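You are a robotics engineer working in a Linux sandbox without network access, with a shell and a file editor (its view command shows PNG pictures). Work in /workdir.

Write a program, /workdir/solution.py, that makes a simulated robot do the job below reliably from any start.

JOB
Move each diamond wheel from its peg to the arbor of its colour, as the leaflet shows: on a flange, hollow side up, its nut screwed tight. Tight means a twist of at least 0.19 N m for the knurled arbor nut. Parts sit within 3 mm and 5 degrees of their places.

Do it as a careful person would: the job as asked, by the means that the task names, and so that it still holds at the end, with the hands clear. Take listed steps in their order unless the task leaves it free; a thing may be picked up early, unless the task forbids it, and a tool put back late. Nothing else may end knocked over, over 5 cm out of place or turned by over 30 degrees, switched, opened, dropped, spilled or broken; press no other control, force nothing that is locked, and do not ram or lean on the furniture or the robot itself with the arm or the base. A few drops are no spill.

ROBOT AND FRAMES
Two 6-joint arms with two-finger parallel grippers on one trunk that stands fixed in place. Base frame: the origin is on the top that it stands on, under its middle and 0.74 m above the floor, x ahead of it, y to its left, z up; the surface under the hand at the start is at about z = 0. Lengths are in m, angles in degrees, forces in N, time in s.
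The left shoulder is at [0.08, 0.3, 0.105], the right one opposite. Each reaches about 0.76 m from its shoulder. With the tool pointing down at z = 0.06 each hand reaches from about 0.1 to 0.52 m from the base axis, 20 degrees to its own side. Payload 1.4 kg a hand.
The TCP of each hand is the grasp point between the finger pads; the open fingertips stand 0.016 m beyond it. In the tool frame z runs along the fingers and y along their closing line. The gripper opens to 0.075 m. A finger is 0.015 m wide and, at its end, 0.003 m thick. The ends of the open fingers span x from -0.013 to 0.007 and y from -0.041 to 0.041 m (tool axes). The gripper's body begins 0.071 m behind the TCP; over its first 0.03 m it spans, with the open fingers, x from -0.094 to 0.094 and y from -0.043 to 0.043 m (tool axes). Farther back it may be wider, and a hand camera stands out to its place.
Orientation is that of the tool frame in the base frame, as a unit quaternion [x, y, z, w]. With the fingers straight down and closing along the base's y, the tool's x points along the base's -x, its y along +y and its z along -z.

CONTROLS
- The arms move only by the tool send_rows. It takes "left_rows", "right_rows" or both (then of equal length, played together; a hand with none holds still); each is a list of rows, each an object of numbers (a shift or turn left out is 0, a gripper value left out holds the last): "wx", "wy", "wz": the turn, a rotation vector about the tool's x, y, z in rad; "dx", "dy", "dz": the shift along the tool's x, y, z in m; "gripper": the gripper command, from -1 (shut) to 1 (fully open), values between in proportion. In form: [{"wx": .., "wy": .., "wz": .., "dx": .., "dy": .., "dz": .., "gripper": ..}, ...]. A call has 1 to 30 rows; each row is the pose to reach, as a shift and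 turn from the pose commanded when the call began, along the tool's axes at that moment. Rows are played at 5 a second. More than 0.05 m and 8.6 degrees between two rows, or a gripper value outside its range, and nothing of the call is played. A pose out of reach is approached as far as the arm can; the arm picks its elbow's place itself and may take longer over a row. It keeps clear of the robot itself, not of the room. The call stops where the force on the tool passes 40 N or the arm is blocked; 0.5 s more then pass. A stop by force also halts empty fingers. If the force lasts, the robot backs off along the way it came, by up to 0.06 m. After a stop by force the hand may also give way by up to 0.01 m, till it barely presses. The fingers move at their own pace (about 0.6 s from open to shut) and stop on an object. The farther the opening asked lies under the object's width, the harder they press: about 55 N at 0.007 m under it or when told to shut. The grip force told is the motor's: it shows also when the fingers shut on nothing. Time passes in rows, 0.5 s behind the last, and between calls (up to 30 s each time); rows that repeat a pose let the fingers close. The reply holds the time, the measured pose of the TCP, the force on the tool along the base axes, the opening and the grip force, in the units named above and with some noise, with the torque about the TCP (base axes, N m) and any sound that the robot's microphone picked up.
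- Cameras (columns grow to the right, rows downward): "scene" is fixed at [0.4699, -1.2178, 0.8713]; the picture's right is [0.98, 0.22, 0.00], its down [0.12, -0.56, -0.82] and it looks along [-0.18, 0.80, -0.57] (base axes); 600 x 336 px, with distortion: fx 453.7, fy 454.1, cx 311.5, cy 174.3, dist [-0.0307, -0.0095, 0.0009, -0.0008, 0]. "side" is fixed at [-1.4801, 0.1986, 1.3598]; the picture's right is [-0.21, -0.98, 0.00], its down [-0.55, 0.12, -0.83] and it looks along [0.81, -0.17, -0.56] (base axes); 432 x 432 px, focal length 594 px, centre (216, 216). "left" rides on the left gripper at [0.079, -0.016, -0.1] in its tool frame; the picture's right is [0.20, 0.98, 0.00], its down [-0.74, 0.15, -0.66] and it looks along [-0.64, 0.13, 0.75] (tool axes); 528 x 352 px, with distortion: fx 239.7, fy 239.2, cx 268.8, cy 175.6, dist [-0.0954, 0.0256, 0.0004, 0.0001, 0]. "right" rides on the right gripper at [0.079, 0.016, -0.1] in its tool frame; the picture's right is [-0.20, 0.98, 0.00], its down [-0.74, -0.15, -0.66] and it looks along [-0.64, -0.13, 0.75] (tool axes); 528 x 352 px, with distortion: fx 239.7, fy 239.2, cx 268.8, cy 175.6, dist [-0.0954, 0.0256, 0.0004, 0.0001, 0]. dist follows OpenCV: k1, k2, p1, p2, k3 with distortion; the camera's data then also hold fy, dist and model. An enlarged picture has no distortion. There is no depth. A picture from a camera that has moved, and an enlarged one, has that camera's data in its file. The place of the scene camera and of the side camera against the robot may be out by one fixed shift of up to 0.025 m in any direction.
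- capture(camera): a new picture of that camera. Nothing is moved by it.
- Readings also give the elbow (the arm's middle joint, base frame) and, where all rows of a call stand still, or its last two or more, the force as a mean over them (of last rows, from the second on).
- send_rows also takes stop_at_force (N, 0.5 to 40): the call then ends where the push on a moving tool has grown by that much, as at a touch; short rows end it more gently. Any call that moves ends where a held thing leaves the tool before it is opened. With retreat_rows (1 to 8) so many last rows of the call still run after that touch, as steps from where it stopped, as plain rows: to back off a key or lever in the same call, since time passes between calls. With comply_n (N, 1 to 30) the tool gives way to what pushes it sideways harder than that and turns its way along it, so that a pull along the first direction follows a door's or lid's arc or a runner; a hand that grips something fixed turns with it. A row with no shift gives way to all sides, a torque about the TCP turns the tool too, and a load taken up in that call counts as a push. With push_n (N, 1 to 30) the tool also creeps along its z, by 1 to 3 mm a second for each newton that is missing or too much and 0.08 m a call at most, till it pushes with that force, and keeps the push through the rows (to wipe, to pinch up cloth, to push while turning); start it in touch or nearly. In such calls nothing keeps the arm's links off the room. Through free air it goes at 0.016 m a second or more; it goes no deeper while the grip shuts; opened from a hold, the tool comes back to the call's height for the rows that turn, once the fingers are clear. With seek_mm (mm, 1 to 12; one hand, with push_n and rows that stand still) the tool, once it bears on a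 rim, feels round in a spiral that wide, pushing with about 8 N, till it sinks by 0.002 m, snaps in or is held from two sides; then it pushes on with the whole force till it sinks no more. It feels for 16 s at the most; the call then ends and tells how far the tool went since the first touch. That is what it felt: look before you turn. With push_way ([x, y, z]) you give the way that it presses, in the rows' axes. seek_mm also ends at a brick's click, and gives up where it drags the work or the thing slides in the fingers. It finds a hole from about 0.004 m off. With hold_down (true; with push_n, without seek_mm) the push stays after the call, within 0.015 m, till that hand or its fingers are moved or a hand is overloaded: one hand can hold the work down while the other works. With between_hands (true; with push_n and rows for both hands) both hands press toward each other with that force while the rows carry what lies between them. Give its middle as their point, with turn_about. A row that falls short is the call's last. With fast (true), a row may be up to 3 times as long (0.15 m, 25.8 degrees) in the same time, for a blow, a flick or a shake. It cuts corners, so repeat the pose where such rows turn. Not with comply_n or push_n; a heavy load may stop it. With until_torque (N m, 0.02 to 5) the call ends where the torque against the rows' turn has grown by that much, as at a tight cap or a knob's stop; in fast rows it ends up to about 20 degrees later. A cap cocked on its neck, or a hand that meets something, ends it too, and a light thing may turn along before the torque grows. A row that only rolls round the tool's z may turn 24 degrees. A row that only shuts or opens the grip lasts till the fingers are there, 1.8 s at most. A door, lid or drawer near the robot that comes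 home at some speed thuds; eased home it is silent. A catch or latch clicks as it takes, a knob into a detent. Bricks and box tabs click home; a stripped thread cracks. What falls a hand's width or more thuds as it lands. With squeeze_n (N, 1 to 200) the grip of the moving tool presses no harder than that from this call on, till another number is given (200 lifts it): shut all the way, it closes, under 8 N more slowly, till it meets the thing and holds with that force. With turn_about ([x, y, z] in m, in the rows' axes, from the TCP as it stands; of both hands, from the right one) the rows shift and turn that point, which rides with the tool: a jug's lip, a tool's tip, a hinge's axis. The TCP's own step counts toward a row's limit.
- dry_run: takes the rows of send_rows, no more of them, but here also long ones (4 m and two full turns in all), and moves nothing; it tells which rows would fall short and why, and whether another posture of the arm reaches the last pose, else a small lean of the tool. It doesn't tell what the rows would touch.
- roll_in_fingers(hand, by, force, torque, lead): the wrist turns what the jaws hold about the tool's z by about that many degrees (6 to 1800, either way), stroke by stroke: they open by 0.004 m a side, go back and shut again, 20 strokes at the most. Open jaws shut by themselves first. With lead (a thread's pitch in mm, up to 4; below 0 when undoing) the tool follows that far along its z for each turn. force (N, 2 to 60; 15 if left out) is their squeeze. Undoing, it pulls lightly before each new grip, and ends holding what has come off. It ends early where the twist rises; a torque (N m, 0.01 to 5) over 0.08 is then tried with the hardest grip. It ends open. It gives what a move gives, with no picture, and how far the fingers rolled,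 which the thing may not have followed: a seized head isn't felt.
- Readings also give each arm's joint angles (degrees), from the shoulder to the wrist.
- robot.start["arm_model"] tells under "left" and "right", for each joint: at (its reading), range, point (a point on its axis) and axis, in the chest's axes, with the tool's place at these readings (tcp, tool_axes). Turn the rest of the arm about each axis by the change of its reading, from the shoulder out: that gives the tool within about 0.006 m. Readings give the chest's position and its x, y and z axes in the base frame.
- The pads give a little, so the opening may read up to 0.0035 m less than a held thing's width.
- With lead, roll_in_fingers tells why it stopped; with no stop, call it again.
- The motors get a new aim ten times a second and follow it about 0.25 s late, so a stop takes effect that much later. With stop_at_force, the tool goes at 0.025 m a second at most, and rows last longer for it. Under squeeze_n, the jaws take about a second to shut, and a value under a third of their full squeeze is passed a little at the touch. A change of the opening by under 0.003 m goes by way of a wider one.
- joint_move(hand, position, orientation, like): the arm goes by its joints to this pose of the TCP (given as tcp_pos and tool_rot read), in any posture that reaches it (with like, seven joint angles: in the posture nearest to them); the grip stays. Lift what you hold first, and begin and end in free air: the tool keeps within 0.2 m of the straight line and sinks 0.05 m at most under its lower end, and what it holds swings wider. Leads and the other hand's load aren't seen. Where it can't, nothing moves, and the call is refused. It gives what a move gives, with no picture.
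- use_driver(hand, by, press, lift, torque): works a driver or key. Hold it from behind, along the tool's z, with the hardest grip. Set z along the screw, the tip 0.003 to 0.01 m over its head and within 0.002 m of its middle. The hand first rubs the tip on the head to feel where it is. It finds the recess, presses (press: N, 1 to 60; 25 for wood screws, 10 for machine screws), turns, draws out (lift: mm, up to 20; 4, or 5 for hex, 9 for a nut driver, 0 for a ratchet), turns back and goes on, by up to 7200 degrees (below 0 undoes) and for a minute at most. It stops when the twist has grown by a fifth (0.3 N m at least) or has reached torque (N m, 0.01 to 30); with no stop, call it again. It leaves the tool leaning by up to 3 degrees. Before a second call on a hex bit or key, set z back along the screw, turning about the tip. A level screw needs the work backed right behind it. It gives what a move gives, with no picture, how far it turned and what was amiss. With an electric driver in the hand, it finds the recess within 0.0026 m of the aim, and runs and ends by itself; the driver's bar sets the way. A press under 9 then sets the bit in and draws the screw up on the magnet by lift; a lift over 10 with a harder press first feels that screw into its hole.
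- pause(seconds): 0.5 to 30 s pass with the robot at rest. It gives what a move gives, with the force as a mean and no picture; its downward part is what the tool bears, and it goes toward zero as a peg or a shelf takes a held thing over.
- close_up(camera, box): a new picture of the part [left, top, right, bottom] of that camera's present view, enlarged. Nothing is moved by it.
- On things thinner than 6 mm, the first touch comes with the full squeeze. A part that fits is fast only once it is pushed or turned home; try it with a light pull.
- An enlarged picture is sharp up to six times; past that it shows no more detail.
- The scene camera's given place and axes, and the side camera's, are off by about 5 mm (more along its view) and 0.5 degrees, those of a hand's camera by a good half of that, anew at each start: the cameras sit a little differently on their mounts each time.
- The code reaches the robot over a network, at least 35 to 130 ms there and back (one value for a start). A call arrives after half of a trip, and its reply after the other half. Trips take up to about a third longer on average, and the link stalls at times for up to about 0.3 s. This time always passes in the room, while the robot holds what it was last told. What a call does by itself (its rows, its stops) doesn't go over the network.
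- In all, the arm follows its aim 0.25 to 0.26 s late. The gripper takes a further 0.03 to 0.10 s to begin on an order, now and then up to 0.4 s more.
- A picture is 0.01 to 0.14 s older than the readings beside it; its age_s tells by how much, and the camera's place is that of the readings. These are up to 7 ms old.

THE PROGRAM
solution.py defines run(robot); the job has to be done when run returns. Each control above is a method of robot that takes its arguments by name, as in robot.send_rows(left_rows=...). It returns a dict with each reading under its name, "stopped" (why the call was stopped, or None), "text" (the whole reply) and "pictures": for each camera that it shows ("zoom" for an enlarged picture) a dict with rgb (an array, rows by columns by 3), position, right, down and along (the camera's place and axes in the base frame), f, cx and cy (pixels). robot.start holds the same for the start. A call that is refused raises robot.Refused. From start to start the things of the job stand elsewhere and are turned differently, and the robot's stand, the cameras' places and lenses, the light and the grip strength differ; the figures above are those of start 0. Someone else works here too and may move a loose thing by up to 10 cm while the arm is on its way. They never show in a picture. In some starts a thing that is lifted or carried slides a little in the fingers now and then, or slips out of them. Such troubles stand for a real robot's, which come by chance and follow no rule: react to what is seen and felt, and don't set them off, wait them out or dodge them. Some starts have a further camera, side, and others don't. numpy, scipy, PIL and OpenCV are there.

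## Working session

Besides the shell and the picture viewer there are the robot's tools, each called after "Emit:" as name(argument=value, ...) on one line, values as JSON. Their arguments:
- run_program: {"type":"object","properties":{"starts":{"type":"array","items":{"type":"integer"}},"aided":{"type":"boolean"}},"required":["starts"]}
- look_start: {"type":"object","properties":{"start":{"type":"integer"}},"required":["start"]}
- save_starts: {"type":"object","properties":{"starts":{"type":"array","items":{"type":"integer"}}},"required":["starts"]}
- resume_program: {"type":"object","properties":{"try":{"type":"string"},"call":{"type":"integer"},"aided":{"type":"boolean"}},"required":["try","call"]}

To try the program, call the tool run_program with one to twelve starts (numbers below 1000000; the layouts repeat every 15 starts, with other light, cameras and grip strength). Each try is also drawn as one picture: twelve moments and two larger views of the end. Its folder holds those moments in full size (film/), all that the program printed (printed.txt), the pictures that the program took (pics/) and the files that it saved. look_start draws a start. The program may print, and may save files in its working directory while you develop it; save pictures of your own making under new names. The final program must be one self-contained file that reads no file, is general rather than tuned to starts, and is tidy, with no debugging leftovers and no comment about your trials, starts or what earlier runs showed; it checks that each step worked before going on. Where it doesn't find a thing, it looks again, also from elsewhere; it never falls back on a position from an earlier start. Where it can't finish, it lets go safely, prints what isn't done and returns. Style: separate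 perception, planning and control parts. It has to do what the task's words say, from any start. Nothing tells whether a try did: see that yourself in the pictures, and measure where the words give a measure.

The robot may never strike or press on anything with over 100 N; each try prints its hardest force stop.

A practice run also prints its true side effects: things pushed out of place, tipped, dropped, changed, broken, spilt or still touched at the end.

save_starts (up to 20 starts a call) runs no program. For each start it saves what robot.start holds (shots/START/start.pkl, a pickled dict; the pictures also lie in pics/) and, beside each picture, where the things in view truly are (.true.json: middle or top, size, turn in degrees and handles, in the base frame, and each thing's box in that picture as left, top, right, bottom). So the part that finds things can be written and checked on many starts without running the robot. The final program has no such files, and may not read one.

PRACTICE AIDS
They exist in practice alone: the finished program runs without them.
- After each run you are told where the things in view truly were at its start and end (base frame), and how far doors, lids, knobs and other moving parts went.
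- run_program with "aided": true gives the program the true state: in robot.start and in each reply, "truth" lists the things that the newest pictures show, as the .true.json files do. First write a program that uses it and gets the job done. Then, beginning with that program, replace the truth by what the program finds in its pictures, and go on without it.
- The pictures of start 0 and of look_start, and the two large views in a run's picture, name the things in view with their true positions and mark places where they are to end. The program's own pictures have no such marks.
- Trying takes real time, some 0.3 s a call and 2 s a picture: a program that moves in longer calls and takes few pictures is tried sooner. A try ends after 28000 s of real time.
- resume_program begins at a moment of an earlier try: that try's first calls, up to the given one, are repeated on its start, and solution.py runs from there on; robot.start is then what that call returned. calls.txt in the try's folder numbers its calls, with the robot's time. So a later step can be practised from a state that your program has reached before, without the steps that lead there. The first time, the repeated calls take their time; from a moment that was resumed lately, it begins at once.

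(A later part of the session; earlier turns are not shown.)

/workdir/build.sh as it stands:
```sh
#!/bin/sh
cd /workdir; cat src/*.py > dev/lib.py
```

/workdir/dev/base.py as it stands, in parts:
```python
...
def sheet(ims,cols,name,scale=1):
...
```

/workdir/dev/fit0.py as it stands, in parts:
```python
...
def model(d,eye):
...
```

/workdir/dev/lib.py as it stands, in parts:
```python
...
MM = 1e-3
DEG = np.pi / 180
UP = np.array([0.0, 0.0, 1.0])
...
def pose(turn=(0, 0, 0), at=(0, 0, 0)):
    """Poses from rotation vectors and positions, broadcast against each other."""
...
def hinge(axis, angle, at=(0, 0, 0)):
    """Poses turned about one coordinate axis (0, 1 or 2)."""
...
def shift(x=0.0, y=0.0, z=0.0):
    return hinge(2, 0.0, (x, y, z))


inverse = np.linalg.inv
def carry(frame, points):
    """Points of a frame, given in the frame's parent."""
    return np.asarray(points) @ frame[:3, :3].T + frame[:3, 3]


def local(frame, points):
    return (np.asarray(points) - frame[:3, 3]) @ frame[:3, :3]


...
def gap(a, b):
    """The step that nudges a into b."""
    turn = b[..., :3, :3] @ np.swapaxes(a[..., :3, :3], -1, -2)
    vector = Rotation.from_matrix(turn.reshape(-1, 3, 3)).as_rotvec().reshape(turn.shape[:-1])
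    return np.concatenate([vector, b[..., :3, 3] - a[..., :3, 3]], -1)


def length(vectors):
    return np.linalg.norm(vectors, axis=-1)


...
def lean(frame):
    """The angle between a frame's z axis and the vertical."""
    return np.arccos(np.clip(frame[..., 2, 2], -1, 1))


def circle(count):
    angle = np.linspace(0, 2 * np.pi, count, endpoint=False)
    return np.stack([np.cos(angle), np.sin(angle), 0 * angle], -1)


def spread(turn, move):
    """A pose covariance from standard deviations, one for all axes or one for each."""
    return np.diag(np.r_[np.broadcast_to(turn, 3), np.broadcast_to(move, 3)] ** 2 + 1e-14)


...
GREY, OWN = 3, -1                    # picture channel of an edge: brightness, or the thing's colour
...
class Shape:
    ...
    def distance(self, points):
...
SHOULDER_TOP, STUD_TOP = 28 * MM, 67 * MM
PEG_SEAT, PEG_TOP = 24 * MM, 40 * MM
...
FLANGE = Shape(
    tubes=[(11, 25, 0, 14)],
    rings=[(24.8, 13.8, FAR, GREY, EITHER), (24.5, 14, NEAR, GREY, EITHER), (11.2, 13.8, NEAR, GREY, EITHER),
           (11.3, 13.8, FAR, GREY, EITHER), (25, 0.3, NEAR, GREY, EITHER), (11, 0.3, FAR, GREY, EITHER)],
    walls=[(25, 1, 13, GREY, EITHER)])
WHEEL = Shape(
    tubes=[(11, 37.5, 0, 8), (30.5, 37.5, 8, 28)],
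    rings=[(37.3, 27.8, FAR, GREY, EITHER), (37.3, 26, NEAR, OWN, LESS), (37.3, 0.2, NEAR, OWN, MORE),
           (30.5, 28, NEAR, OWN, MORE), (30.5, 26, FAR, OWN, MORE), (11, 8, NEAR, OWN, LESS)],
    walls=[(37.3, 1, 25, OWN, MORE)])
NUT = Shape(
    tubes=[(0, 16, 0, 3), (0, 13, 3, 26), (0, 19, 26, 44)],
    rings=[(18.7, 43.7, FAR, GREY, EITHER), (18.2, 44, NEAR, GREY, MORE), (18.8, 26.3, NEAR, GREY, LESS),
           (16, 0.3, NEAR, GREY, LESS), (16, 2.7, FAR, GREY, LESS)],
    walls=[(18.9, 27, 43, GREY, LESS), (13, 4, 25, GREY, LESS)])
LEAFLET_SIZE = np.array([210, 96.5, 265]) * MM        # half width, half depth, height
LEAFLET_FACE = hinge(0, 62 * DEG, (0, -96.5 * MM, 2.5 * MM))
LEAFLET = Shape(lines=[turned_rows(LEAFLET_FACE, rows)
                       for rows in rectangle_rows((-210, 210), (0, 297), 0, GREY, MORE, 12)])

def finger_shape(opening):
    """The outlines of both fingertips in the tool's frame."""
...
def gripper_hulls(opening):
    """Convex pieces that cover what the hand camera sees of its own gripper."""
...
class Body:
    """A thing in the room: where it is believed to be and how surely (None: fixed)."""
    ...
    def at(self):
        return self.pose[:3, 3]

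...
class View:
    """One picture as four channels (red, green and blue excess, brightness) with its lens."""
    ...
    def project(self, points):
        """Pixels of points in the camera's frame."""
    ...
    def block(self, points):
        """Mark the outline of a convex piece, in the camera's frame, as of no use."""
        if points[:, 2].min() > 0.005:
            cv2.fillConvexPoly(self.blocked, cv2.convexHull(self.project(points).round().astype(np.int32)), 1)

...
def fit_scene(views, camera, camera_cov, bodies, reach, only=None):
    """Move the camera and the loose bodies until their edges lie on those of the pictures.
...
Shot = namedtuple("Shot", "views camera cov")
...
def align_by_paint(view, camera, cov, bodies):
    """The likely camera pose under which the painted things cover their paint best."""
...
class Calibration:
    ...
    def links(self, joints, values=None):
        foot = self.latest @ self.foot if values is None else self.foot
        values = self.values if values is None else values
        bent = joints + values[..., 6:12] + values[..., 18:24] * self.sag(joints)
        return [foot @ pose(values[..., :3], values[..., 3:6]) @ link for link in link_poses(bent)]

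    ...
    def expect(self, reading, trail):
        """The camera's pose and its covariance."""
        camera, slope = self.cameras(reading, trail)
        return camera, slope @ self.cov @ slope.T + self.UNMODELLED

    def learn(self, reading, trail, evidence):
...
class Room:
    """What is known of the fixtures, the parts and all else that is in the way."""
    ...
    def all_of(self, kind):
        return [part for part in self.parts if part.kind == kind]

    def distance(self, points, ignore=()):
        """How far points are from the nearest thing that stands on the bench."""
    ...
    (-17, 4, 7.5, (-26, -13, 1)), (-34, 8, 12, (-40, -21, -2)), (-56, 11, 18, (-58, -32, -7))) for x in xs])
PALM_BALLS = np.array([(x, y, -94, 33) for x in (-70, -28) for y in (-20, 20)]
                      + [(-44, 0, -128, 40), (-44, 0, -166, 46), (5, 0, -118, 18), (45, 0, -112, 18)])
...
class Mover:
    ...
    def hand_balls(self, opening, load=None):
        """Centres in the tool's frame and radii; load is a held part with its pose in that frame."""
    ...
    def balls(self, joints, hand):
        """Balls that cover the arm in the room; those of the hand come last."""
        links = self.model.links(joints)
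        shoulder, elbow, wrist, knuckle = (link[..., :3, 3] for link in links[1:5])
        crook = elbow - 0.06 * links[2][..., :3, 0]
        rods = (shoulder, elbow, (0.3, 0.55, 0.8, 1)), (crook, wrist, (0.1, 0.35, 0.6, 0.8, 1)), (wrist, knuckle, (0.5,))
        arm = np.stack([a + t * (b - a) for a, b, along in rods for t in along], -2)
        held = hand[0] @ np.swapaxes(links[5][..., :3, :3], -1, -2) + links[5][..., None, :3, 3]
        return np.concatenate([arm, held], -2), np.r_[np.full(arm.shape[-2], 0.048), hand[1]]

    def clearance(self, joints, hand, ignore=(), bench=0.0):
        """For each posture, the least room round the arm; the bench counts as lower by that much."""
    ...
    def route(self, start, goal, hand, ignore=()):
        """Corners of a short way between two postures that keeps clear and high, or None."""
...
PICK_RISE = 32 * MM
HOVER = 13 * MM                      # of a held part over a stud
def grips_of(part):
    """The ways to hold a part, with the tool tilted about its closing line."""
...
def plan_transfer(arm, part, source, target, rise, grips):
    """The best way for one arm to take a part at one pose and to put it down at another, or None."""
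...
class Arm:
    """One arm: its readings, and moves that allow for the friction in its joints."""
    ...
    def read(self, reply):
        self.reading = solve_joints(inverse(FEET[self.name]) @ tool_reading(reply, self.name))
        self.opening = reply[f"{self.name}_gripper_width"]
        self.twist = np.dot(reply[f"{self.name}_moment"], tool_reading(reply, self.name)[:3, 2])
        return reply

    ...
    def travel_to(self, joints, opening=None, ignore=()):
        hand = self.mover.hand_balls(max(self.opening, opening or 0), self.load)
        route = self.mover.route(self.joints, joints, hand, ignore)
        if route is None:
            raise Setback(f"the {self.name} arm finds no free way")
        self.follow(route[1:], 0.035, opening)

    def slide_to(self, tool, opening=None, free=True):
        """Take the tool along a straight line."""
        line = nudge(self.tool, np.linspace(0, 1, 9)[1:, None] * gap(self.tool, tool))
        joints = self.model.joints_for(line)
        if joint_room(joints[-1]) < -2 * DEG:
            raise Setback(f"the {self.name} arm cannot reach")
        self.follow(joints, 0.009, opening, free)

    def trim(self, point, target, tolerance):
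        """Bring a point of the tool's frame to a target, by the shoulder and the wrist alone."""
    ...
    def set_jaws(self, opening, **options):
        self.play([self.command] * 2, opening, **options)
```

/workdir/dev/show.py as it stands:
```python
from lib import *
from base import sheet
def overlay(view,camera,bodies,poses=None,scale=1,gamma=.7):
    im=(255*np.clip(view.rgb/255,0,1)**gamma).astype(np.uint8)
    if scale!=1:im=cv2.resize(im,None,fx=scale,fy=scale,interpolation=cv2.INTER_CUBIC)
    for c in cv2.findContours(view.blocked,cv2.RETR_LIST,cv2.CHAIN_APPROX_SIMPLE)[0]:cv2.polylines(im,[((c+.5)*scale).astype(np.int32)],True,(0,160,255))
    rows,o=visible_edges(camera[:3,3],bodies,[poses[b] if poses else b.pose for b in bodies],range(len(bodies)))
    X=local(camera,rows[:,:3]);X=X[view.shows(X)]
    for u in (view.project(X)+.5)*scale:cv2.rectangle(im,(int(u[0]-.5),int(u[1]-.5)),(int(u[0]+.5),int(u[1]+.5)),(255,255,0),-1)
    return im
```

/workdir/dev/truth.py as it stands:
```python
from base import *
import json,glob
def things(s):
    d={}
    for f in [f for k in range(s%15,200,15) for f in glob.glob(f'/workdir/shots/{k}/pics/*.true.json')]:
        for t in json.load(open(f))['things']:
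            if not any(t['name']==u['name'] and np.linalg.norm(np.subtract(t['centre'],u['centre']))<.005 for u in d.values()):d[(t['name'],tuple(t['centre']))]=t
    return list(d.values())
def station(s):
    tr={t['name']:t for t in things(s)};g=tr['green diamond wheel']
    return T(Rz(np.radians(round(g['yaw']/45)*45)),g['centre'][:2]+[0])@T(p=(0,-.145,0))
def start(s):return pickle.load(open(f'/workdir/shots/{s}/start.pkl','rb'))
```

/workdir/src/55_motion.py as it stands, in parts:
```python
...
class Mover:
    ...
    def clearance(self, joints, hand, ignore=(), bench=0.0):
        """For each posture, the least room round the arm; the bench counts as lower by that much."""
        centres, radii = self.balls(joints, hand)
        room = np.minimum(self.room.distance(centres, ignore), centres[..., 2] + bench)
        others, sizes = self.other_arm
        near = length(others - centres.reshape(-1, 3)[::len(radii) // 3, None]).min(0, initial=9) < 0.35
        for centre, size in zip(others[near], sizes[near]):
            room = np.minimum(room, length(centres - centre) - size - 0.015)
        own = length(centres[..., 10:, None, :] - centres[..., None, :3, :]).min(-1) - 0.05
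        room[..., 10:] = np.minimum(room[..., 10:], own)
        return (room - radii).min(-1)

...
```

```bash
cd /workdir; python - <<'EOF'
import re
p='src/20_shapes.py';s=open(p).read()
s=s.replace("hinge(0, 62 * DEG, (0, -96.5 * MM, 2.5 * MM))","hinge(0, 60 * DEG, (0, -96 * MM, 6 * MM))").replace("(0, 297), 0, GREY","(0, 303), 0, GREY").replace("[210, 96.5, 265]","[210, 98, 268]")
open(p,'w').write(s)
p='src/55_motion.py';s=open(p).read()
s=s.replace("for y in (-20, 20)]","for y in (-32, 0, 32)]")
s=s.replace('''        rods = (shoulder, elbow, (0.3, 0.55, 0.8, 1)), (crook, wrist, (0.1, 0.35, 0.6, 0.8, 1)), (wrist, knuckle, (0.5,))
''','''        motor = knuckle - 0.055 * links[3][..., :3, 0]
        rods = (shoulder, elbow, (0.3, 0.55, 0.8, 1)), (crook, wrist, (0.1, 0.35, 0.6, 0.8, 1)), (wrist, motor, (1,))
''')
open(p,'w').write(s)
EOF
cat > src/45_eyes.py <<'EOF'

# ---------------------------------------------------------------- perception: looking

MET = 0.42                           # the share of a thing's edges that must show for it to count as seen
LOOSE = spread((0.3 * DEG, 0.3 * DEG, 0), (8 * MM, 8 * MM, 0.3 * MM))
SEATED = spread((0.3 * DEG, 0.3 * DEG, 0), (0.8 * MM, 0.8 * MM, 0.3 * MM))


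def is_seen(fit, body, least=MET):
    return fit.count[body] >= 20 and fit.support[body] >= least


def zoom_box(view, points):
    """A part of a view, of the same proportions, that holds points of the camera's frame."""
    pixels = np.clip(view.project(points), 0, view.size)
    low, high = pixels.min(0), pixels.max(0)
    size = view.size * np.clip(((high - low) / view.size).max(), 1 / 5, 0.7)
    corner = np.clip((low + high - size) / 2, 0, view.size - size)
    return np.r_[corner, corner + size].astype(int).tolist()


def ball_round(centre, radius):
    return centre + radius * np.vstack([np.roll(circle(8), k, 1) for k in range(3)])


class Eyes:
    """Takes pictures, and keeps the room and the arms' calibrations true to them."""

    def __init__(self, robot, room):
        self.robot, self.room = robot, room

    def enlarge(self, name, view, box):
        return View(self.robot.close_up(camera=name, box=box)["pictures"]["zoom"], view.balance)

    def shoot(self, arm, focus=None):
        """A picture from a hand, and an enlargement round some points of the room."""
        views = [View(self.robot.capture(camera=arm.name)["pictures"][arm.name])]
        camera, cov = arm.model.expect(arm.reading, arm.trail)
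        if focus is not None:
            views.append(self.enlarge(arm.name, views[0], zoom_box(views[0], local(camera, focus))))
        for view, hull in itertools.product(views, gripper_hulls(arm.opening)):
            view.block(local(arm.model.lens(), hull))
        return self.with_load(arm, Shot(views, camera, cov))

    @staticmethod
    def with_load(arm, shot):
        if arm.load:
            arm.load[0].pose = shot.camera @ inverse(arm.model.lens()) @ arm.load[1]
        return shot

    def look(self, arm, focus=None):
        """A shot from a hand, with its camera set right by the fixtures and seated parts in it."""
        shot = self.shoot(arm, focus)
        bodies, camera = self.room.bodies(), shot.camera
        marks = self.room.fixtures + [part for part in self.room.parts if part.seat and not part.held]
        doubt = np.sqrt(np.trace(shot.cov[3:, 3:]) + 0.2 ** 2 * np.trace(shot.cov[:3, :3]))
        if doubt > 5 * MM:
            camera = align_by_paint(shot.views[0], camera, shot.cov, bodies)
        for reach in (np.clip(3 * doubt, 3 * MM, 7 * MM), 10 * MM):
            fit = fit_scene(shot.views, camera, 4 * shot.cov, bodies, reach, marks)
            seen = [body for body in marks if is_seen(fit, body)]
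            if sum(body.colour is not None for body in seen) >= (2 if doubt > 5 * MM else 1):
                return self.accept(arm, shot, fit_scene(shot.views, fit.camera, 4 * shot.cov, bodies, 1.5 * MM, seen))
        return shot

    def accept(self, arm, shot, fit):
        arm.model.learn(arm.reading, arm.trail, fit.evidence)
        for body in fit.covs:
            body.pose = fit.poses[body]
        return self.with_load(arm, Shot(shot.views, fit.camera, fit.camera_cov))

    def study_fingers(self, arm):
        """Learn from the fingertips' outlines how the camera sits on the gripper."""
        shot = self.shoot(arm, carry(arm.tool, ball_round(0 * UP, arm.opening / 2 + 0.02)))
        for view in shot.views:
            view.blocked[:] = 0
        fingers = Body("fingers", finger_shape(arm.opening), shift())
        lens, cov = arm.model.expect(None, None)
        fit = fit_scene(shot.views, lens, cov, [fingers], 6 * MM)
        if is_seen(fit, fingers, 0.6):
            arm.model.learn(None, None, fit.evidence)
        return fit.support[fingers]

    def best_fit(self, shot, part, guesses, cov, reach):
        """The best fit of one part from guesses at its pose; the part stays as it was."""
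        trial = Body(part.kind, part.shape, None, part.colour, cov)
        trial.held = part.held
        bodies = [body for body in self.room.bodies() if body is not part] + [trial]
        best = 0, part.pose
        for trial.pose in guesses:
            fit = fit_scene(shot.views, shot.camera, spread(0, 0), bodies, reach, [trial])
            best = max(best, (fit.support[trial] * min(fit.count[trial] / 40, 1), fit.poses[trial]), key=lambda b: b[0])
            if best[0] > 0.6:
                break
        return best

    def measure(self, arm, part):
        """Look closely at a part where it is believed to lie. Tells whether it is there."""
        shot = self.look(arm, ball_round(part.middle, part.shape.radius + 0.022))
        sway = shot.cov[3:, 3:] + 0.15 ** 2 * shot.cov[:3, :3]
        cov = part.cov + spread(0, np.sqrt(np.diag(sway)))
        guesses = [part.pose] + [shift(*step) @ part.pose for step in circle(6) * 0.011 if not part.seat]
        support, found = self.best_fit(shot, part, guesses, cov, 7 * MM)
        if support >= MET:
            part.pose = found
            marks = [part] + self.room.fixtures
            self.accept(arm, shot, fit_scene(shot.views, shot.camera, spread(0, 0), self.room.bodies(), 1.5 * MM, marks)) if False else None
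        return support

    def measure_load(self, arm, focus):
        """See how the held part sits in the fingers. Tells whether it was seen."""
        part = arm.load[0]
        middle = carry(arm.tool @ arm.load[1], UP * part.shape.height / 2)
        shot = self.look(arm, np.vstack([ball_round(middle, part.shape.radius + 0.012), *focus]))
        tool = shot.camera @ inverse(arm.model.lens())
        axes = np.kron(np.eye(2), tool[:3, :3])
        cov = axes @ spread(np.array((1.5, 6, 1.5)) * DEG, np.array((5, 1.5, 5)) * MM) @ axes.T
        slips = [shift()] + [hinge(1, turn * DEG, (x, 0, z)) for turn in (0, 15, -15)
                             for x, z in ((0, 0.006), (0.007, 0.002), (-0.007, 0.002), (0, -0.005))]
        support, found = self.best_fit(shot, part, [tool @ slip @ arm.load[1] for slip in slips], cov, 5 * MM)
        if support >= MET:
            part.pose, arm.load = found, (part, inverse(tool) @ found)
        return support
EOF
cat > dev/log.py <<'EOF'
import time,pickle,lib,numpy as np,cv2
from show import overlay
F=open('log.txt','w');T0=time.time()
def log(*a):print(f'{time.time()-T0:5.0f}',*a,file=F,flush=True)
def mm(x):return (np.asarray(x)*1e3).round(1)
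def dg(x):return np.degrees(x).round(2)
class Rec:
    def __init__(s,r):s.r=r;s.start=r.start;s.Refused=r.Refused;s.f=open('calls.pkl','wb');pickle.dump(('start',{},r.start),s.f);s.n=0;s.last=r.start
    def __getattr__(s,k):
        def f(**kw):
            s.n+=1
            try:r=getattr(s.r,k)(**kw)
            except s.Refused as e:log('REFUSED',s.n,k,e);pickle.dump((k,kw,str(e)),s.f);raise
            pickle.dump((k,kw,r),s.f);s.f.flush();s.last=r
            if r.get('stopped'):log('STOP',s.n,k,r['stopped'])
            return r
        return f
def truth(robot,name,near,S):
    ts=[t for t in robot.last.get('truth',[]) if name in t['name']]
    if not ts:return None
    t=min(ts,key=lambda t:np.linalg.norm(lib.local(S,t['centre'])-near));return mm(lib.local(S,t['centre'])),t['tilt'],t['yaw']
EOF
cat > solution.py <<'EOF'
import sys;sys.path.insert(0,'/workdir/dev')
from lib import *
from log import *
import truth as TR
def run(robot):
    robot=Rec(robot);st=robot.start;N=13;S=TR.station(N)
    room=Room(inverse(S));tr=TR.things(N)
    room.leaflets=[inverse(S)@hinge(2,t['yaw']*DEG,t['centre'][:2]+[0]) for t in tr if 'magazine leaflet' in t['name']]
    for peg,c in zip(room.pegs,(2,1,0)):
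        w=Body('wheel',WHEEL,shift(z=PEG_SEAT)@peg.pose,c,SEATED);w.seat=peg;room.parts.append(w)
    for t in tr:
        for k,sh in(('flange',FLANGE),('nut',NUT)):
            if k in t['name']:room.parts.append(Body(k,sh,shift(*local(S,t['centre'])[:2]),None,LOOSE))
    arm=Arm(robot,'right',room);eyes=Eyes(robot,room);np.set_printoptions(suppress=True,linewidth=200)
    of=arm.follow
    def follow(c,*a,**k):
        j=arm.joints;of(c,*a,**k);log(' mv',robot.n,dg(c[-1]-j),'err',dg(arm.joints-c[-1]),mm(arm.tool[:3,3]-arm.model.tool(c[-1])[:3,3]))
    arm.follow=follow
    for q,o in(((20,5,90,70,0,0),.075),((15,15,90,60,10,50),.04),((35,10,90,65,-12,-50),.02)):
        arm.travel_to(np.array(q)*DEG,o);c0=arm.model.expect(arm.reading,arm.trail)[0];sh=eyes.look(arm)
        log('look',dg(gap(c0,sh.camera)[:3]),mm(gap(c0,sh.camera)[3:]),eyes.study_fingers(arm),dg(arm.model.values[6:12]),mm(arm.model.values[27:]))
    arbor=room.arbors[1];k=0
    def snap(bodies=None):
        nonlocal k;k+=1;sh=eyes.lastshot;cv2.imwrite(f'o{k:02}.png',np.hstack([overlay(v,sh.camera,room.bodies())[:350] for v in sh.views])[...,::-1])
    ol=eyes.look
    def look(arm,focus=None):
        c0=arm.model.expect(arm.reading,arm.trail)[0];sh=eyes.lastshot=ol(arm,focus);log('  look',dg(gap(c0,sh.camera)[:3]),mm(gap(c0,sh.camera)[3:]));return sh
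    eyes.look=look
    for kind,z in(('flange',.028),('wheel',.042),('nut',.064)):
        part=min([p for p in room.all_of(kind) if p.colour in(None,arbor.colour)],key=lambda p:length(p.at-arm.model.foot[:3,3]))
        target=shift(z=z)@arbor.pose;rise=STUD_TOP+HOVER-z
        plan=plan_transfer(arm,part,part.pose,target,rise,grips_of(part));log(kind,robot.n,plan.cost,dg(plan.pick.grip.tilt),dg(plan.pick.joints),dg(plan.put.joints))
        arm.travel_to(plan.pick.joints,plan.pick.opening);log('measure',eyes.measure(arm,part),mm(part.middle),truth(robot,kind,part.middle,S));snap()
        tool=shift(*(part.at-plan.pick.place[:3,3]))@plan.pick.place@inverse(plan.pick.grip.hold)
        arm.slide_to(shift(z=.002)@tool);arm.trim((0,0,.01),carry(tool,(0,0,.01)),1.2*MM)
        arm.set_jaws(0);log('shut',arm.opening,mm(arm.tool[:3,3]-tool[:3,3]),truth(robot,kind,part.middle,S))
        part.held=True;part.seat=None;arm.load=(part,plan.pick.grip.hold)
        arm.slide_to(shift(z=PICK_RISE)@arm.tool,free=False);arm.travel_to(plan.put.joints)
        top=arbor.at+UP*STUD_TOP
        for h in(.005,None):
            s=eyes.measure_load(arm,[ball_round(arbor.at+UP*.02,.04)]);g=gap(plan.pick.grip.hold,arm.load[1]);snap()
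            log('load',robot.n,s,dg(g[:3]),mm(g[3:]),mm(part.middle),dg(lean(part.pose)),truth(robot,kind,part.middle,S))
            if h:
                up=pose(np.cross(part.pose[:3,2],UP))@part.pose;up[:3,3]=top+UP*h;arm.slide_to(up@inverse(arm.load[1]))
        mouth=arm.load[1][:3,3];e1=np.eye(6)[1]
        way=(carry(arm.model.tool(arm.joints+1e-4*e1),mouth)-carry(arm.tool,mouth))/1e-4
        arm.trim(mouth,top+way*.004/way[2],.7*MM);log('trimmed',robot.n,mm(carry(arm.tool,mouth)-top))
        arm.follow([arm.joints+e1*(-.01/way[2])],.003,free=False);log('entered',robot.n,mm(carry(arm.tool,mouth)-top),truth(robot,kind,part.middle,S),robot.last['right_force'])
        if kind!='nut':
            p=arm.tool@arm.load[1];up=pose(np.cross(p[:3,2],UP))@p;up[:3,3]=target[:3,3]+UP*MM;arm.slide_to(up@inverse(arm.load[1]),free=False)
            log('down',robot.n,mm(carry(arm.tool,mouth)-target[:3,3]),truth(robot,kind,part.middle,S),robot.last['right_force'])
            arm.set_jaws(plan.put.opening);arm.load=None;part.held=False;part.seat=arbor;part.pose=target;part.cov=SEATED
            arm.slide_to(shift(z=rise)@arm.tool);log('check',eyes.measure(arm,part),mm(part.middle),truth(robot,kind,part.middle,S));snap()
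        else:
            del arm.follow;r=arm.robot;arm.robot=None;pickle.dump((room,arm),open('state.pkl','wb'));arm.robot=r;log('state at',robot.n)
            for i in range(2):
                r=arm.read(robot.roll_in_fingers(hand='right',by=1800,force=15,torque=.3,lead=1.5));log('roll',robot.n,r['time'],mm(carry(arm.tool,mouth)-top),truth(robot,kind,part.middle,S),[l for l in r['text'].split('\n') if not l.startswith(('left','right_','chest'))])
EOF
./build.sh; cat > t2.py <<'EOF'
import sys;sys.path.insert(0,'dev')
from truth import *
from show import *
import types,time
N=13;S=station(N);room=Room(inverse(S));tr=things(N)
room.leaflets=[inverse(S)@hinge(2,t['yaw']*DEG,t['centre'][:2]+[0]) for t in tr if 'magazine leaflet' in t['name']]
for peg,c in zip(room.pegs,(2,1,0)):
    w=Body('wheel',WHEEL,shift(z=PEG_SEAT)@peg.pose,c,SEATED);w.seat=peg;room.parts.append(w)
for t in tr:
    for k,sh in(('flange',FLANGE),('nut',NUT)):
        if k in t['name']:room.parts.append(Body(k,sh,shift(*local(S,t['centre'])[:2]),None,LOOSE))
arm=Arm(types.SimpleNamespace(start=start(N)),'right',room);j=arm.joints
for q in((20,5,90,70,0,0),(15,15,90,60,10,50),(35,10,90,65,-12,-50)):
    q=np.array(q)*DEG;t=time.time();print(np.degrees(arm.mover.route(j,q,arm.mover.hand_balls(.075))).round(),arm.model.tool(q)[:3,3],time.time()-t);j=q
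for part in room.parts:
    z=dict(flange=.028,wheel=.042,nut=.064)[part.kind];t=time.time()
    p=plan_transfer(arm,part,part.pose,shift(z=z),.08-z,grips_of(part));print(part,part.at.round(2),p and (round(p.cost,2),p.pick.grip.tilt/DEG,np.degrees(p.pick.joints).round(),p.pick.opening),round(time.time()-t,1))
    if p:t=time.time();r=arm.mover.route(p.pick.joints,p.put.joints,arm.mover.hand_balls(.05,(part,p.pick.grip.hold)),[part]);print('   ',None if r is None else arm.model.tool(r)[:,:3,3].round(3).tolist(),round(time.time()-t,1))
EOF
python t2.py
```

```text
AttributeError: 'NoneType' object has no attribute 'degrees'

The above exception was the direct cause of the following exception:

Traceback (most recent call last):
  File "/workdir/t2.py", line 14, in <module>
    q=np.array(q)*DEG;t=time.time();print(np.degrees(arm.mover.route(j,q,arm.mover.hand_balls(.075))).round(),arm.model.tool(q)[:3,3],time.time()-t);j=q
                                          ~~~~~~~~~~^^^^^^^^^^^^^^^^^^^^^^^^^^^^^^^^^^^^^^^^^^^^^^^^^
TypeError: loop of ufunc does not support argument 0 of type NoneType which has no callable degrees method
```

```bash
cd /workdir; head -12 t2.py > t3.py; cat >> t3.py <<'EOF'
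h=arm.mover.hand_balls(.075)
for q in (j,np.array((20,5,90,70,0,0))*DEG):
    c,r=arm.mover.balls(q[None],h);print(arm.mover.clearance(q[None],h),(room.distance(c)-r).round(3))
EOF
python t3.py
```

```text
[-0.0093] [[-0.009  0.056  0.122  0.175  0.239  0.264  0.297  0.307  0.299  0.224  0.047  0.049  0.051  0.049  0.052  0.055  0.056  0.058  0.062  0.064  0.066  0.07   0.077
   0.077  0.081  0.145  0.146  0.146  0.066  0.067  0.068  0.07   0.072  0.073  0.077  0.079  0.08   0.086  0.087  0.089  0.098  0.098  0.1    0.144  0.145  0.148
   0.167  0.167  0.168  0.167  0.168  0.168  0.195  0.227  0.207  0.205  0.198]]
[-0.0149] [[-0.015  0.05   0.116  0.168  0.231  0.244  0.267  0.291  0.32   0.286  0.081  0.08   0.079  0.088  0.087  0.085  0.151  0.149  0.147  0.164  0.161  0.157  0.179
   0.175  0.17   0.199  0.193  0.186  0.1    0.101  0.103  0.104  0.106  0.108  0.151  0.149  0.147  0.164  0.161  0.157  0.179  0.175  0.17   0.199  0.193  0.186
   0.224  0.224  0.224  0.213  0.213  0.213  0.243  0.274  0.243  0.213  0.167]]
```

```bash
cd /workdir; sed -i 's/        return (room - radii).min(-1)/        return (room - radii)[..., 1:].min(-1)/' src/55_motion.py; ./build.sh; python t2.py
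```

```text
[[ 0. 26. 74. 81. -1.  1.]
 [20.  5. 90. 70.  0.  0.]] [ 0.0307 -0.0236  0.1613] 0.03699445724487305
[[20.  5. 90. 70.  0.  0.]
 [15. 15. 90. 60. 10. 50.]] [0.0828 0.0216 0.1099] 0.036975860595703125
[[ 15.  15.  90.  60.  10.  50.]
 [ 35.  10.  90.  65. -12. -50.]] [-0.0407  0.0415  0.137 ] 0.04206204414367676
blue wheel [-0.13  0.14  0.02] (np.float64(0.59), np.float64(0.0), array([ 55.,  38.,  63.,  79.,   0., -65.]), 0.024) 1.3
    [[-0.137, 0.112, 0.085], [-0.029, 0.013, 0.14], [-0.033, 0.007, 0.109]] 0.8
green wheel [0.   0.14 0.02] (np.float64(0.62), np.float64(0.0), array([26., 39., 60., 80., -0., 71.]), 0.024) 1.0
    [[-0.002, 0.111, 0.084], [0.031, -0.015, 0.134], [0.031, -0.015, 0.109]] 0.5
red wheel [0.13 0.14 0.02] (np.float64(0.95), np.float64(14.999999999999998), array([22., 56., 30., 78., -0., -1.]), 0.024) 0.8
    [[0.097, 0.154, 0.084], [-0.034, 0.005, 0.133], [-0.034, 0.005, 0.108]] 0.3
flange [-0.28  0.01  0.  ] (np.float64(0.0), np.float64(0.0), array([75., 31., 82., 67., -0.,  0.]), 0.075) 0.1
    [[-0.284, 0.006, 0.05], [-0.285, 0.009, 0.107], [-0.005, -0.003, 0.114], [-0.0, -0.0, 0.098]] 1.3
flange [-0.03 -0.14  0.  ] (np.float64(0.0), np.float64(0.0), array([ 21.,  -8., 129.,  59.,   0.,  -1.]), 0.075) 0.1
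    [[-0.026, -0.14, 0.05], [-0.026, -0.14, 0.075], [-0.0, -0.0, 0.123], [-0.0, -0.0, 0.098]] 0.9
flange [-0.26  0.14  0.  ] (np.float64(0.23), np.float64(0.0), array([ 70.,  49.,  51.,  80.,   0., -88.]), 0.075) 0.3
    [[-0.258, 0.141, 0.05], [-0.258, 0.141, 0.135], [-0.001, -0.001, 0.121], [-0.0, -0.0, 0.098]] 1.3
nut [ 0.21 -0.1   0.  ] (np.float64(0.0), np.float64(0.0), array([-11.,  33.,  73.,  73.,   0.,  -3.]), 0.062) 0.1
    [[0.211, -0.097, 0.071], [0.211, -0.097, 0.096], [0.02, 0.006, 0.162], [-0.0, -0.0, 0.119]] 2.4
nut [ 0.27 -0.03  0.  ] (np.float64(0.27), np.float64(10.0), array([-8., 47., 50., 73., -0., -1.]), 0.062) 0.4
    [[0.269, -0.027, 0.071], [0.269, -0.027, 0.121], [-0.0, -0.001, 0.144], [-0.0, -0.001, 0.119]] 2.0
nut [0.29 0.12 0.  ] (np.float64(1.33), np.float64(29.999999999999996), array([ 2., 58., 32., 59.,  1.,  2.]), 0.062) 0.1
    [[0.29, 0.114, 0.07], [0.29, 0.114, 0.155], [-0.001, -0.002, 0.143], [-0.001, -0.002, 0.118]] 2.0
```

Emit:
run_program(starts=[13], aided=true)

```text
start 13: the program ran to its end; ended at 264 s after 83 calls; force stops 0; side effects: wm red is still touched; picture: runs/009_start13/film.png
truly, at the start (base frame, m): backing flange middle [0.15, 0.049, 0.007], turned -106.0 degrees; green diamond wheel middle [0.449, -0.053, 0.038], turned -45.0 degrees; backing flange middle [0.229, -0.236, 0.007], turned -172.0 degrees; red diamond wheel middle [0.54, -0.144, 0.038], turned -44.0 degrees; backing flange middle [0.264, 0.127, 0.007], turned -139.0 degrees; blue diamond wheel middle [0.357, 0.039, 0.038], turned -45.0 degrees; knurled arbor nut middle [0.427, -0.373, 0.022], turned -38.0 degrees; knurled arbor nut middle [0.518, -0.365, 0.022], turned -60.0 degrees; knurled arbor nut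 middle [0.634, -0.28, 0.022], turned 27.0 degrees; clamp disc middle [0.679, -0.445, 0.013], turned -5.0 degrees; wheel magazine leaflet middle [0.572, 0.087, 0.133], turned -43.0 degrees; grinding segment middle [0.73, -0.578, 0.049], turned 45.0 degrees; grinding segment middle [0.758, -0.55, 0.049], turned 45.0 degrees
truly, at the end (base frame, m): backing flange middle [0.15, 0.049, 0.007], turned -106.0 degrees; green diamond wheel middle [0.449, -0.053, 0.038], turned -45.0 degrees; backing flange middle [0.346, -0.156, 0.035], turned -156.0 degrees; red diamond wheel middle [0.348, -0.156, 0.058], turned -62.0 degrees; backing flange middle [0.264, 0.127, 0.007], turned -139.0 degrees; blue diamond wheel middle [0.357, 0.039, 0.038], turned -45.0 degrees; knurled arbor nut middle [0.346, -0.156, 0.077], turned -103.0 degrees; knurled arbor nut middle [0.518, -0.365, 0.022], turned -60.0 degrees; knurled arbor nut middle [0.634, -0.28, 0.022], turned 27.0 degrees; wheel magazine leaflet middle [0.572, 0.087, 0.133], turned -43.0 degrees
```

```bash
cd /workdir; cat runs/009_start13/log.txt | sed 's/  */ /g'; python -c "
import cv2,numpy as np,glob
f=sorted(glob.glob('runs/009_start13/o*.png'));ims=[cv2.imread(x)[:,528:] for x in f]
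import sys;sys.path.insert(0,'dev');from base import sheet
sheet([i[...,::-1] for i in ims],3,'v/a.png')"
```

```text
 2 mv 2 [ 19.54 -20.53 16.04 -10.72 1.15 -0.92] err [-0.33 0.56 -0.4 0.52 -0.06 -0.2 ] [ 1.5 -0.9 -1.1]
 5 look [-1.29 1.05 4.13] [ 8.1 -0.2 2.1] 0.6074361462343643 [ 0.01 0.13 0.1 1.34 -1.03 -2.99] [-2.5 3. -0.2]
 6 mv 6 [ -4.68 9.44 0.4 -10.52 10.06 50.2 ] err [ 0.17 -0.42 0.6 -0.41 0.2 0.11] [-0.9 -0.5 -0.2]
 8 look [-0.01 0.04 -0.27] [1. 0.1 0.9] 0.9930590514886246 [ 0.01 -0.02 0.11 1.57 -1.09 -3.22] [-2.3 2.9 0.6]
 11 mv 10 [ 19.89 -4.56 -0.6 5.41 -22.2 -100.13] err [ 0.09 0.12 -0.17 0.14 -0.13 -0.14] [-0.8 0.4 0.1]
 14 look [-0.28 0.09 0.2 ] [ 2.3 2. -0.2] 0.7679410857159057 [-0. -0.23 0.07 2.08 -1.36 -3.8 ] [-1.9 2.6 0.7]
 14 flange 13 0.002942628314797514 0.0 [ 20.82 -9.94 130.51 57.22 1.18 9.62] [28.06 18.61 88.5 70.51 1.18 1.86]
 17 mv 14 [-14.26 -20.06 40.68 -7.93 13.32 59.78] err [ 0.12 -0.01 0.43 -0.34 0.14 0.52] [-0.7 -0.7 -1.7]
 19 look [0.31 0.12 0.28] [ 1. -0.1 -1.8]
 19 measure 0.7207327636714296 [ -26.3 -139.6 5.3] (array([ -26.2, -140. , 7. ]), 0, -172.0)
 21 mv 17 [-0.05 2.97 4.47 -7.14 0.04 -0.32] err [-0.13 0.09 -0.34 0.34 0.09 -0.22] [0.9 0.1 1.1]
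 21 mv 18 [ 0. 1.11 0. -0.29 -0.27 0. ] err [-0.14 0.34 0.34 -0.05 0.04 0.04] [-0.5 -2.3 -2. ]
 22 mv 19 [ 0. -0.84 0. -0.25 -0.16 0. ] err [-0.11 -0.62 0.13 -0.07 -0.1 -0.1 ] [0.3 0.3 1.2]
 24 shut 0.0488 [0.2 0.5 1.2] (array([ -26.2, -140. , 7. ]), 0, -172.0)
 25 mv 21 [ 0.01 -2.75 -5.5 8.25 -0. 0.01] err [ 0.09 0.33 0.45 -0.56 0.06 0.07] [-0.3 -0.3 -2.8]
 30 mv 22 [ 7.39 27.91 -41.97 13.4 0.15 -7.8 ] err [ 0.19 -0.2 0.68 -0.71 -0.12 0.05] [-1.4 0.4 -2. ]
 31 look [ 0.23 -0.07 -0.13] [ 0.2 0.5 -0.4]
 32 load 24 0.7153844106185447 [-0.41 -0.07 -0. ] [ 0. -0.1 0.8] [-0.9 1. 84.3] 0.88 (array([-0.7, 1.5, 84. ]), 1, -157.0)
 33 mv 25 [ 0.06 0.66 0.47 -0.38 0.48 0.05] err [-0.03 0.4 -0.22 -0.02 -0.2 -0.27] [ 0.1 1. -1.3]
 35 look [-0.02 0.03 -0.11] [-0.1 0.1 0.3]
 35 load 27 0.82081268913918 [-0.35 0.09 -0. ] [ 0. -0.2 0.8] [-0.1 0.8 77.9] 0.46 (array([-0. , 0.8, 78. ]), 0, -156.0)
 35 trimmed 27 [-0.2 0.7 3.9]
 36 mv 28 [0. 1.96 0. 0. 0. 0. ] err [ 0.1 -0.09 0.33 -0.53 0.27 -0.02] [ 0.5 0.5 -1.2]
 36 entered 28 [ 0.1 0.2 -7.3] (array([ 0.7, 0. , 67. ]), 2, -156.0) [-0.4, -0.6, 1.8]
 38 mv 29 [-0.02 -0.9 7.95 -9.15 -0.1 -0.02] err [ 0.11 0.75 -0.86 0.69 0.03 0.06] [-0.3 1.1 -0.3]
 38 down 29 [-0.3 0.9 0.7] (array([-0. , 0.8, 35. ]), 1, -156.0) [8.2, 2.9, 2.8]
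 40 mv 31 [-0.04 -1.8 -9.55 11.34 0. -0.04] err [-0.2 0.43 0.37 -0.46 -0.17 -0.13] [ 0.7 0.1 -3.9]
 42 look [-0.03 -0.07 0.06] [-0.1 0.4 -0.7]
 42 check 0.7916529055737479 [ 0.2 0.5 35.1] (array([-0. , 0.8, 35. ]), 0, -156.0)
 44 wheel 33 0.701366452082582 10.0 [ 22.37 51.42 38.57 79.61 -4.75 -33.52] [34.08 7.77 98.67 61.34 0.45 0.37]
 46 mv 34 [ -5.91 31.66 -49.72 9.24 -6.21 -35.23] err [-0.14 -1.18 0.16 0.03 -0.09 0.12] [ 0.5 -0.7 8.6]
 48 look [-0.45 0.07 -0.06] [-0.6 -1.2 -1. ]
 48 measure 0.818338312007238 [128.7 144.5 37.9] (array([128.7, 145. , 38. ]), 0, -44.0)
 50 mv 37 [ 0.22 -1.03 10.38 -8.77 -0.03 -0.15] err [ 0. 1.19 -1.04 0.84 0.09 0.17] [-0.1 -0.7 -4.8]
 51 mv 38 [ 0. -0.36 0. -0.11 -0.06 0. ] err [-0.02 0.24 0.22 -0.07 -0.09 -0.17] [-0.2 -0.6 -2.9]
 52 mv 39 [ 0. -0.37 0. -0.08 0.01 0. ] err [ 0.01 0.19 0.32 -0.18 -0.02 0.01] [-0.4 -0.5 -2.9]
 53 mv 40 [ 0. -0.37 0. -0.07 0.04 0. ] err [-0. 0.29 0.16 -0. -0.04 -0. ] [-0.4 -0.7 -3. ]
 54 mv 41 [ 0. -0.38 0. -0.12 0.04 0. ] err [ 0.23 0.48 -0.24 0.28 0.11 0.05] [-1.7 0. -2.7]
 54 mv 42 [ 0. -0.34 0. -0.09 0.5 0. ] err [ 0.03 0.2 0.36 -0.24 -0.04 -0.04] [-0.5 -0.3 -3.1]
 55 shut 0.0084 [ 1.2 -0.7 -2.9] (array([129.4, 145.7, 39. ]), 2, -41.0)
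 57 mv 44 [ -0.01 2.36 -11.72 9.35 -0. -0.01] err [ 0.01 0.69 -1.66 1.61 -0.03 0.05] [-0.9 -1.6 1.6]
 62 mv 45 [ 11.37 -45.3 63.24 -20.66 4.17 33.91] err [-0.48 0.88 -0.35 0.32 -0.61 -1.49] [ 2. 0. -2.9]
 64 look [ 0.03 -0.07 0.21] [-0.5 0.4 -0.4]
 64 load 47 0.8500956277790921 [ 1.42 -1.1 -0.22] [-3.4 0.6 -3.3] [ 0.5 3.6 94.9] 1.15 (array([-0. , 3.6, 95. ]), 1, -63.0)
 65 mv 48 [-0.63 -0.24 2.18 -1.47 -1.15 -0.46] err [ 0.36 0.06 0.32 -0.14 -0.16 0.49] [-2.9 -0.4 -1.7]
 67 look [-0.06 0.04 -0.04] [0.3 0.1 0.1]
 67 load 50 0.7864224260378819 [ 1.55 -1.11 -0.25] [-3.4 0.6 -3.4] [-2.1 -1. 84.4] 0.37 (array([-2.1, -1.4, 85. ]), 1, -63.0)
 68 mv 51 [ 0. -0.07 0. -0.41 0.57 0. ] err [-0.24 0.08 -0.04 0.06 -0.18 -0.26] [ 0.9 -0.2 -0.2]
 70 mv 52 [ 0. -0.08 0. -0. -0.26 0. ] err [-0.19 0.11 -0.02 -0.01 -0.35 -0.1 ] [ 0.1 0.1 -0.5]
 70 trimmed 52 [0. 0.5 3.4]
 72 mv 53 [0. 1.97 0. 0. 0. 0. ] err [ 0.1 -0.03 0.39 -0.59 0.08 0.11] [-0.2 0.7 -1.6]
 72 entered 53 [-0.3 0.1 -8.2] (array([-0.7, 0. , 73. ]), 3, -63.0) [-0.9, -0.5, 0.4]
 73 mv 54 [ 0.11 -1.14 5. -5.56 0.27 0.07] err [-0.14 0.33 -0.27 0.3 -0.08 -0.24] [ 0.7 -0.2 -0.4]
 73 down 54 [ 0.6 -0.3 0.5] (array([-0. , -0.7, 57. ]), 1, -63.0) [7.5, 3.5, 1.3]
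 75 mv 56 [-0.02 -0.91 -7.64 8.56 -0. -0.02] err [ 0.04 -0.36 0.12 0.05 -0.12 0.05] [-0.8 -0.7 1.3]
 77 look [-0.07 -0.08 -0.04] [-0.1 0. 0.2]
 77 check 0.7868256241553961 [-0.3 -0.8 56.1] (array([-0. , -0.7, 56. ]), 0, -63.0)
 77 nut 58 7.93410423744027e-05 0.0 [-10.95 31.42 76.34 70.1 1.18 0.18] [27.96 18.79 83.55 75.5 0.98 1.59]
 80 mv 59 [-43.99 23.88 -22.22 8.16 2.22 1.68] err [-0.45 -0.81 0.27 -0.1 0.53 -0.38] [ 2.2 -4.1 3.9]
 82 look [0.12 0.15 0.04] [-0.4 -1.6 0.7]
 82 measure 0.7580317098776885 [209.1 -98.8 24.3] (array([210.7, -96.8, 22. ]), 0, -38.0)
 83 mv 62 [ 0.48 1.22 5.45 -6.11 -0.32 0.49] err [-0.03 -0.2 -0.32 0.03 0.17 -0.05] [1.7 0.3 2.4]
 84 mv 63 [ 0. 0.75 0. 0.2 -0.24 0. ] err [ 0.01 -0.04 0.25 0.17 0.28 0.16] [-1.2 -1.5 -0.5]
 85 mv 64 [ 0. -0.14 0. -0.42 -0.21 0. ] err [ 0.09 0.15 0.29 -0.36 0.26 0.06] [ 0. -0.2 -2.2]
 86 mv 65 [ 0. -0.35 0. 0.07 -0.06 0. ] err [ 0.04 0.35 -0. -0.06 0.06 0.03] [-0.1 0. -2.2]
 87 mv 66 [ 0. -0.35 0. 0.06 0.03 0. ] err [ 0.02 0.34 -0.01 -0.04 -0.03 0.02] [-0.2 0.1 -2. ]
 88 mv 67 [ 0. -0.33 0. 0.05 0.07 0. ] err [ 0.02 0.33 0.02 -0.07 -0.07 0.02] [-0.3 0.2 -2.1]
 89 shut 0.037 [-0.4 0.5 -2. ] (array([210.7, -96.8, 22. ]), 0, -38.0)
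 91 mv 69 [ 0.01 -0.94 -5.87 6.81 -0. 0.01] err [-0.06 0.74 -0.08 -0.31 -0.08 -0.04] [ 1.1 0.5 -4.4]
 98 mv 70 [ 38.81 -13.26 7.08 5.59 -0.45 1.14] err [-0.22 0.44 0.32 -0.69 -0.27 -0.37] [ 1.2 1.5 -4. ]
 100 look [-0.07 -0.09 -0.11] [-0.6 -0.2 0.3]
 100 load 72 0.6417538451361605 [ 0.04 -3.47 0. ] [-4.5 -0.1 -0.8] [ 1.6 4.1 99. ] 3.4 (array([ 1.4, 3.6, 99. ]), 1, 0.0)
 102 mv 73 [ 0.22 2.43 -1.53 2.51 0.33 0.21] err [ 0.16 0.19 0.26 -0.8 0.35 0.42] [ 0.5 2.2 -2.6]
 104 look [ 0.2 0.01 -0.05] [ 0. 0.5 -0.3]
 104 load 75 0.6265170793808 [ 0.04 -3.5 0. ] [-4.4 -0. -1. ] [ 0.9 3.4 91.3] 0.62 (array([ 1.4, 3.6, 91. ]), 3, -1.0)
 106 mv 76 [ 0. -0.19 0. 0.73 0.02 0. ] err [ 0.08 0.38 -0.6 0.09 -0.08 -0.09] [0. 2.2 0.2]
 107 mv 77 [0. 0.12 0. 0.46 0.19 0. ] err [-0. 0.07 0.11 -0.24 0.22 0.02] [ 0.8 0.3 -1. ]
 108 mv 78 [ 0. -0.16 0. 0.14 -0.21 0. ] err [-0.18 0.22 -0.24 0. 0.07 0.01] [ 1.4 0.6 -0.3]
 110 mv 79 [ 0. -0.02 0. 0.22 -0.33 0. ] err [ 0.14 0.06 -0.12 -0.15 0.37 -0.05] [ 0.7 0.9 -0.1]
 111 mv 80 [ 0. 0.04 0. 0.26 -0.17 0. ] err [-0.01 -0.02 -0.05 -0.23 0.14 -0.01] [0.8 1. 0. ]
 111 trimmed 80 [1. 1.5 4.1]
 112 mv 81 [0. 1.92 0. 0. 0. 0. ] err [ 0.15 0.07 0.34 -0.4 -0.11 0.14] [-1.2 0.6 -1.9]
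 112 entered 81 [-0.4 1.1 -7.8] (array([ 0.7, 1.5, 81. ]), 5, -1.0) [-6.3, -4.5, -5.1]
 112 state at 81
 164 roll 82 190.3 [ 1.1 -8.4 -11.7] (array([-0. , -0.7, 77. ]), 0, -103.0) ['time: 190.3', 'fingers rolled: 103.0', 'strokes: 5']
 208 roll 83 263.9 [ -1.1 -9.3 -15.3] (array([-0. , -0.7, 77. ]), 0, -103.0) ['time: 263.9', 'fingers rolled: 3.0', 'strokes: 3']
```

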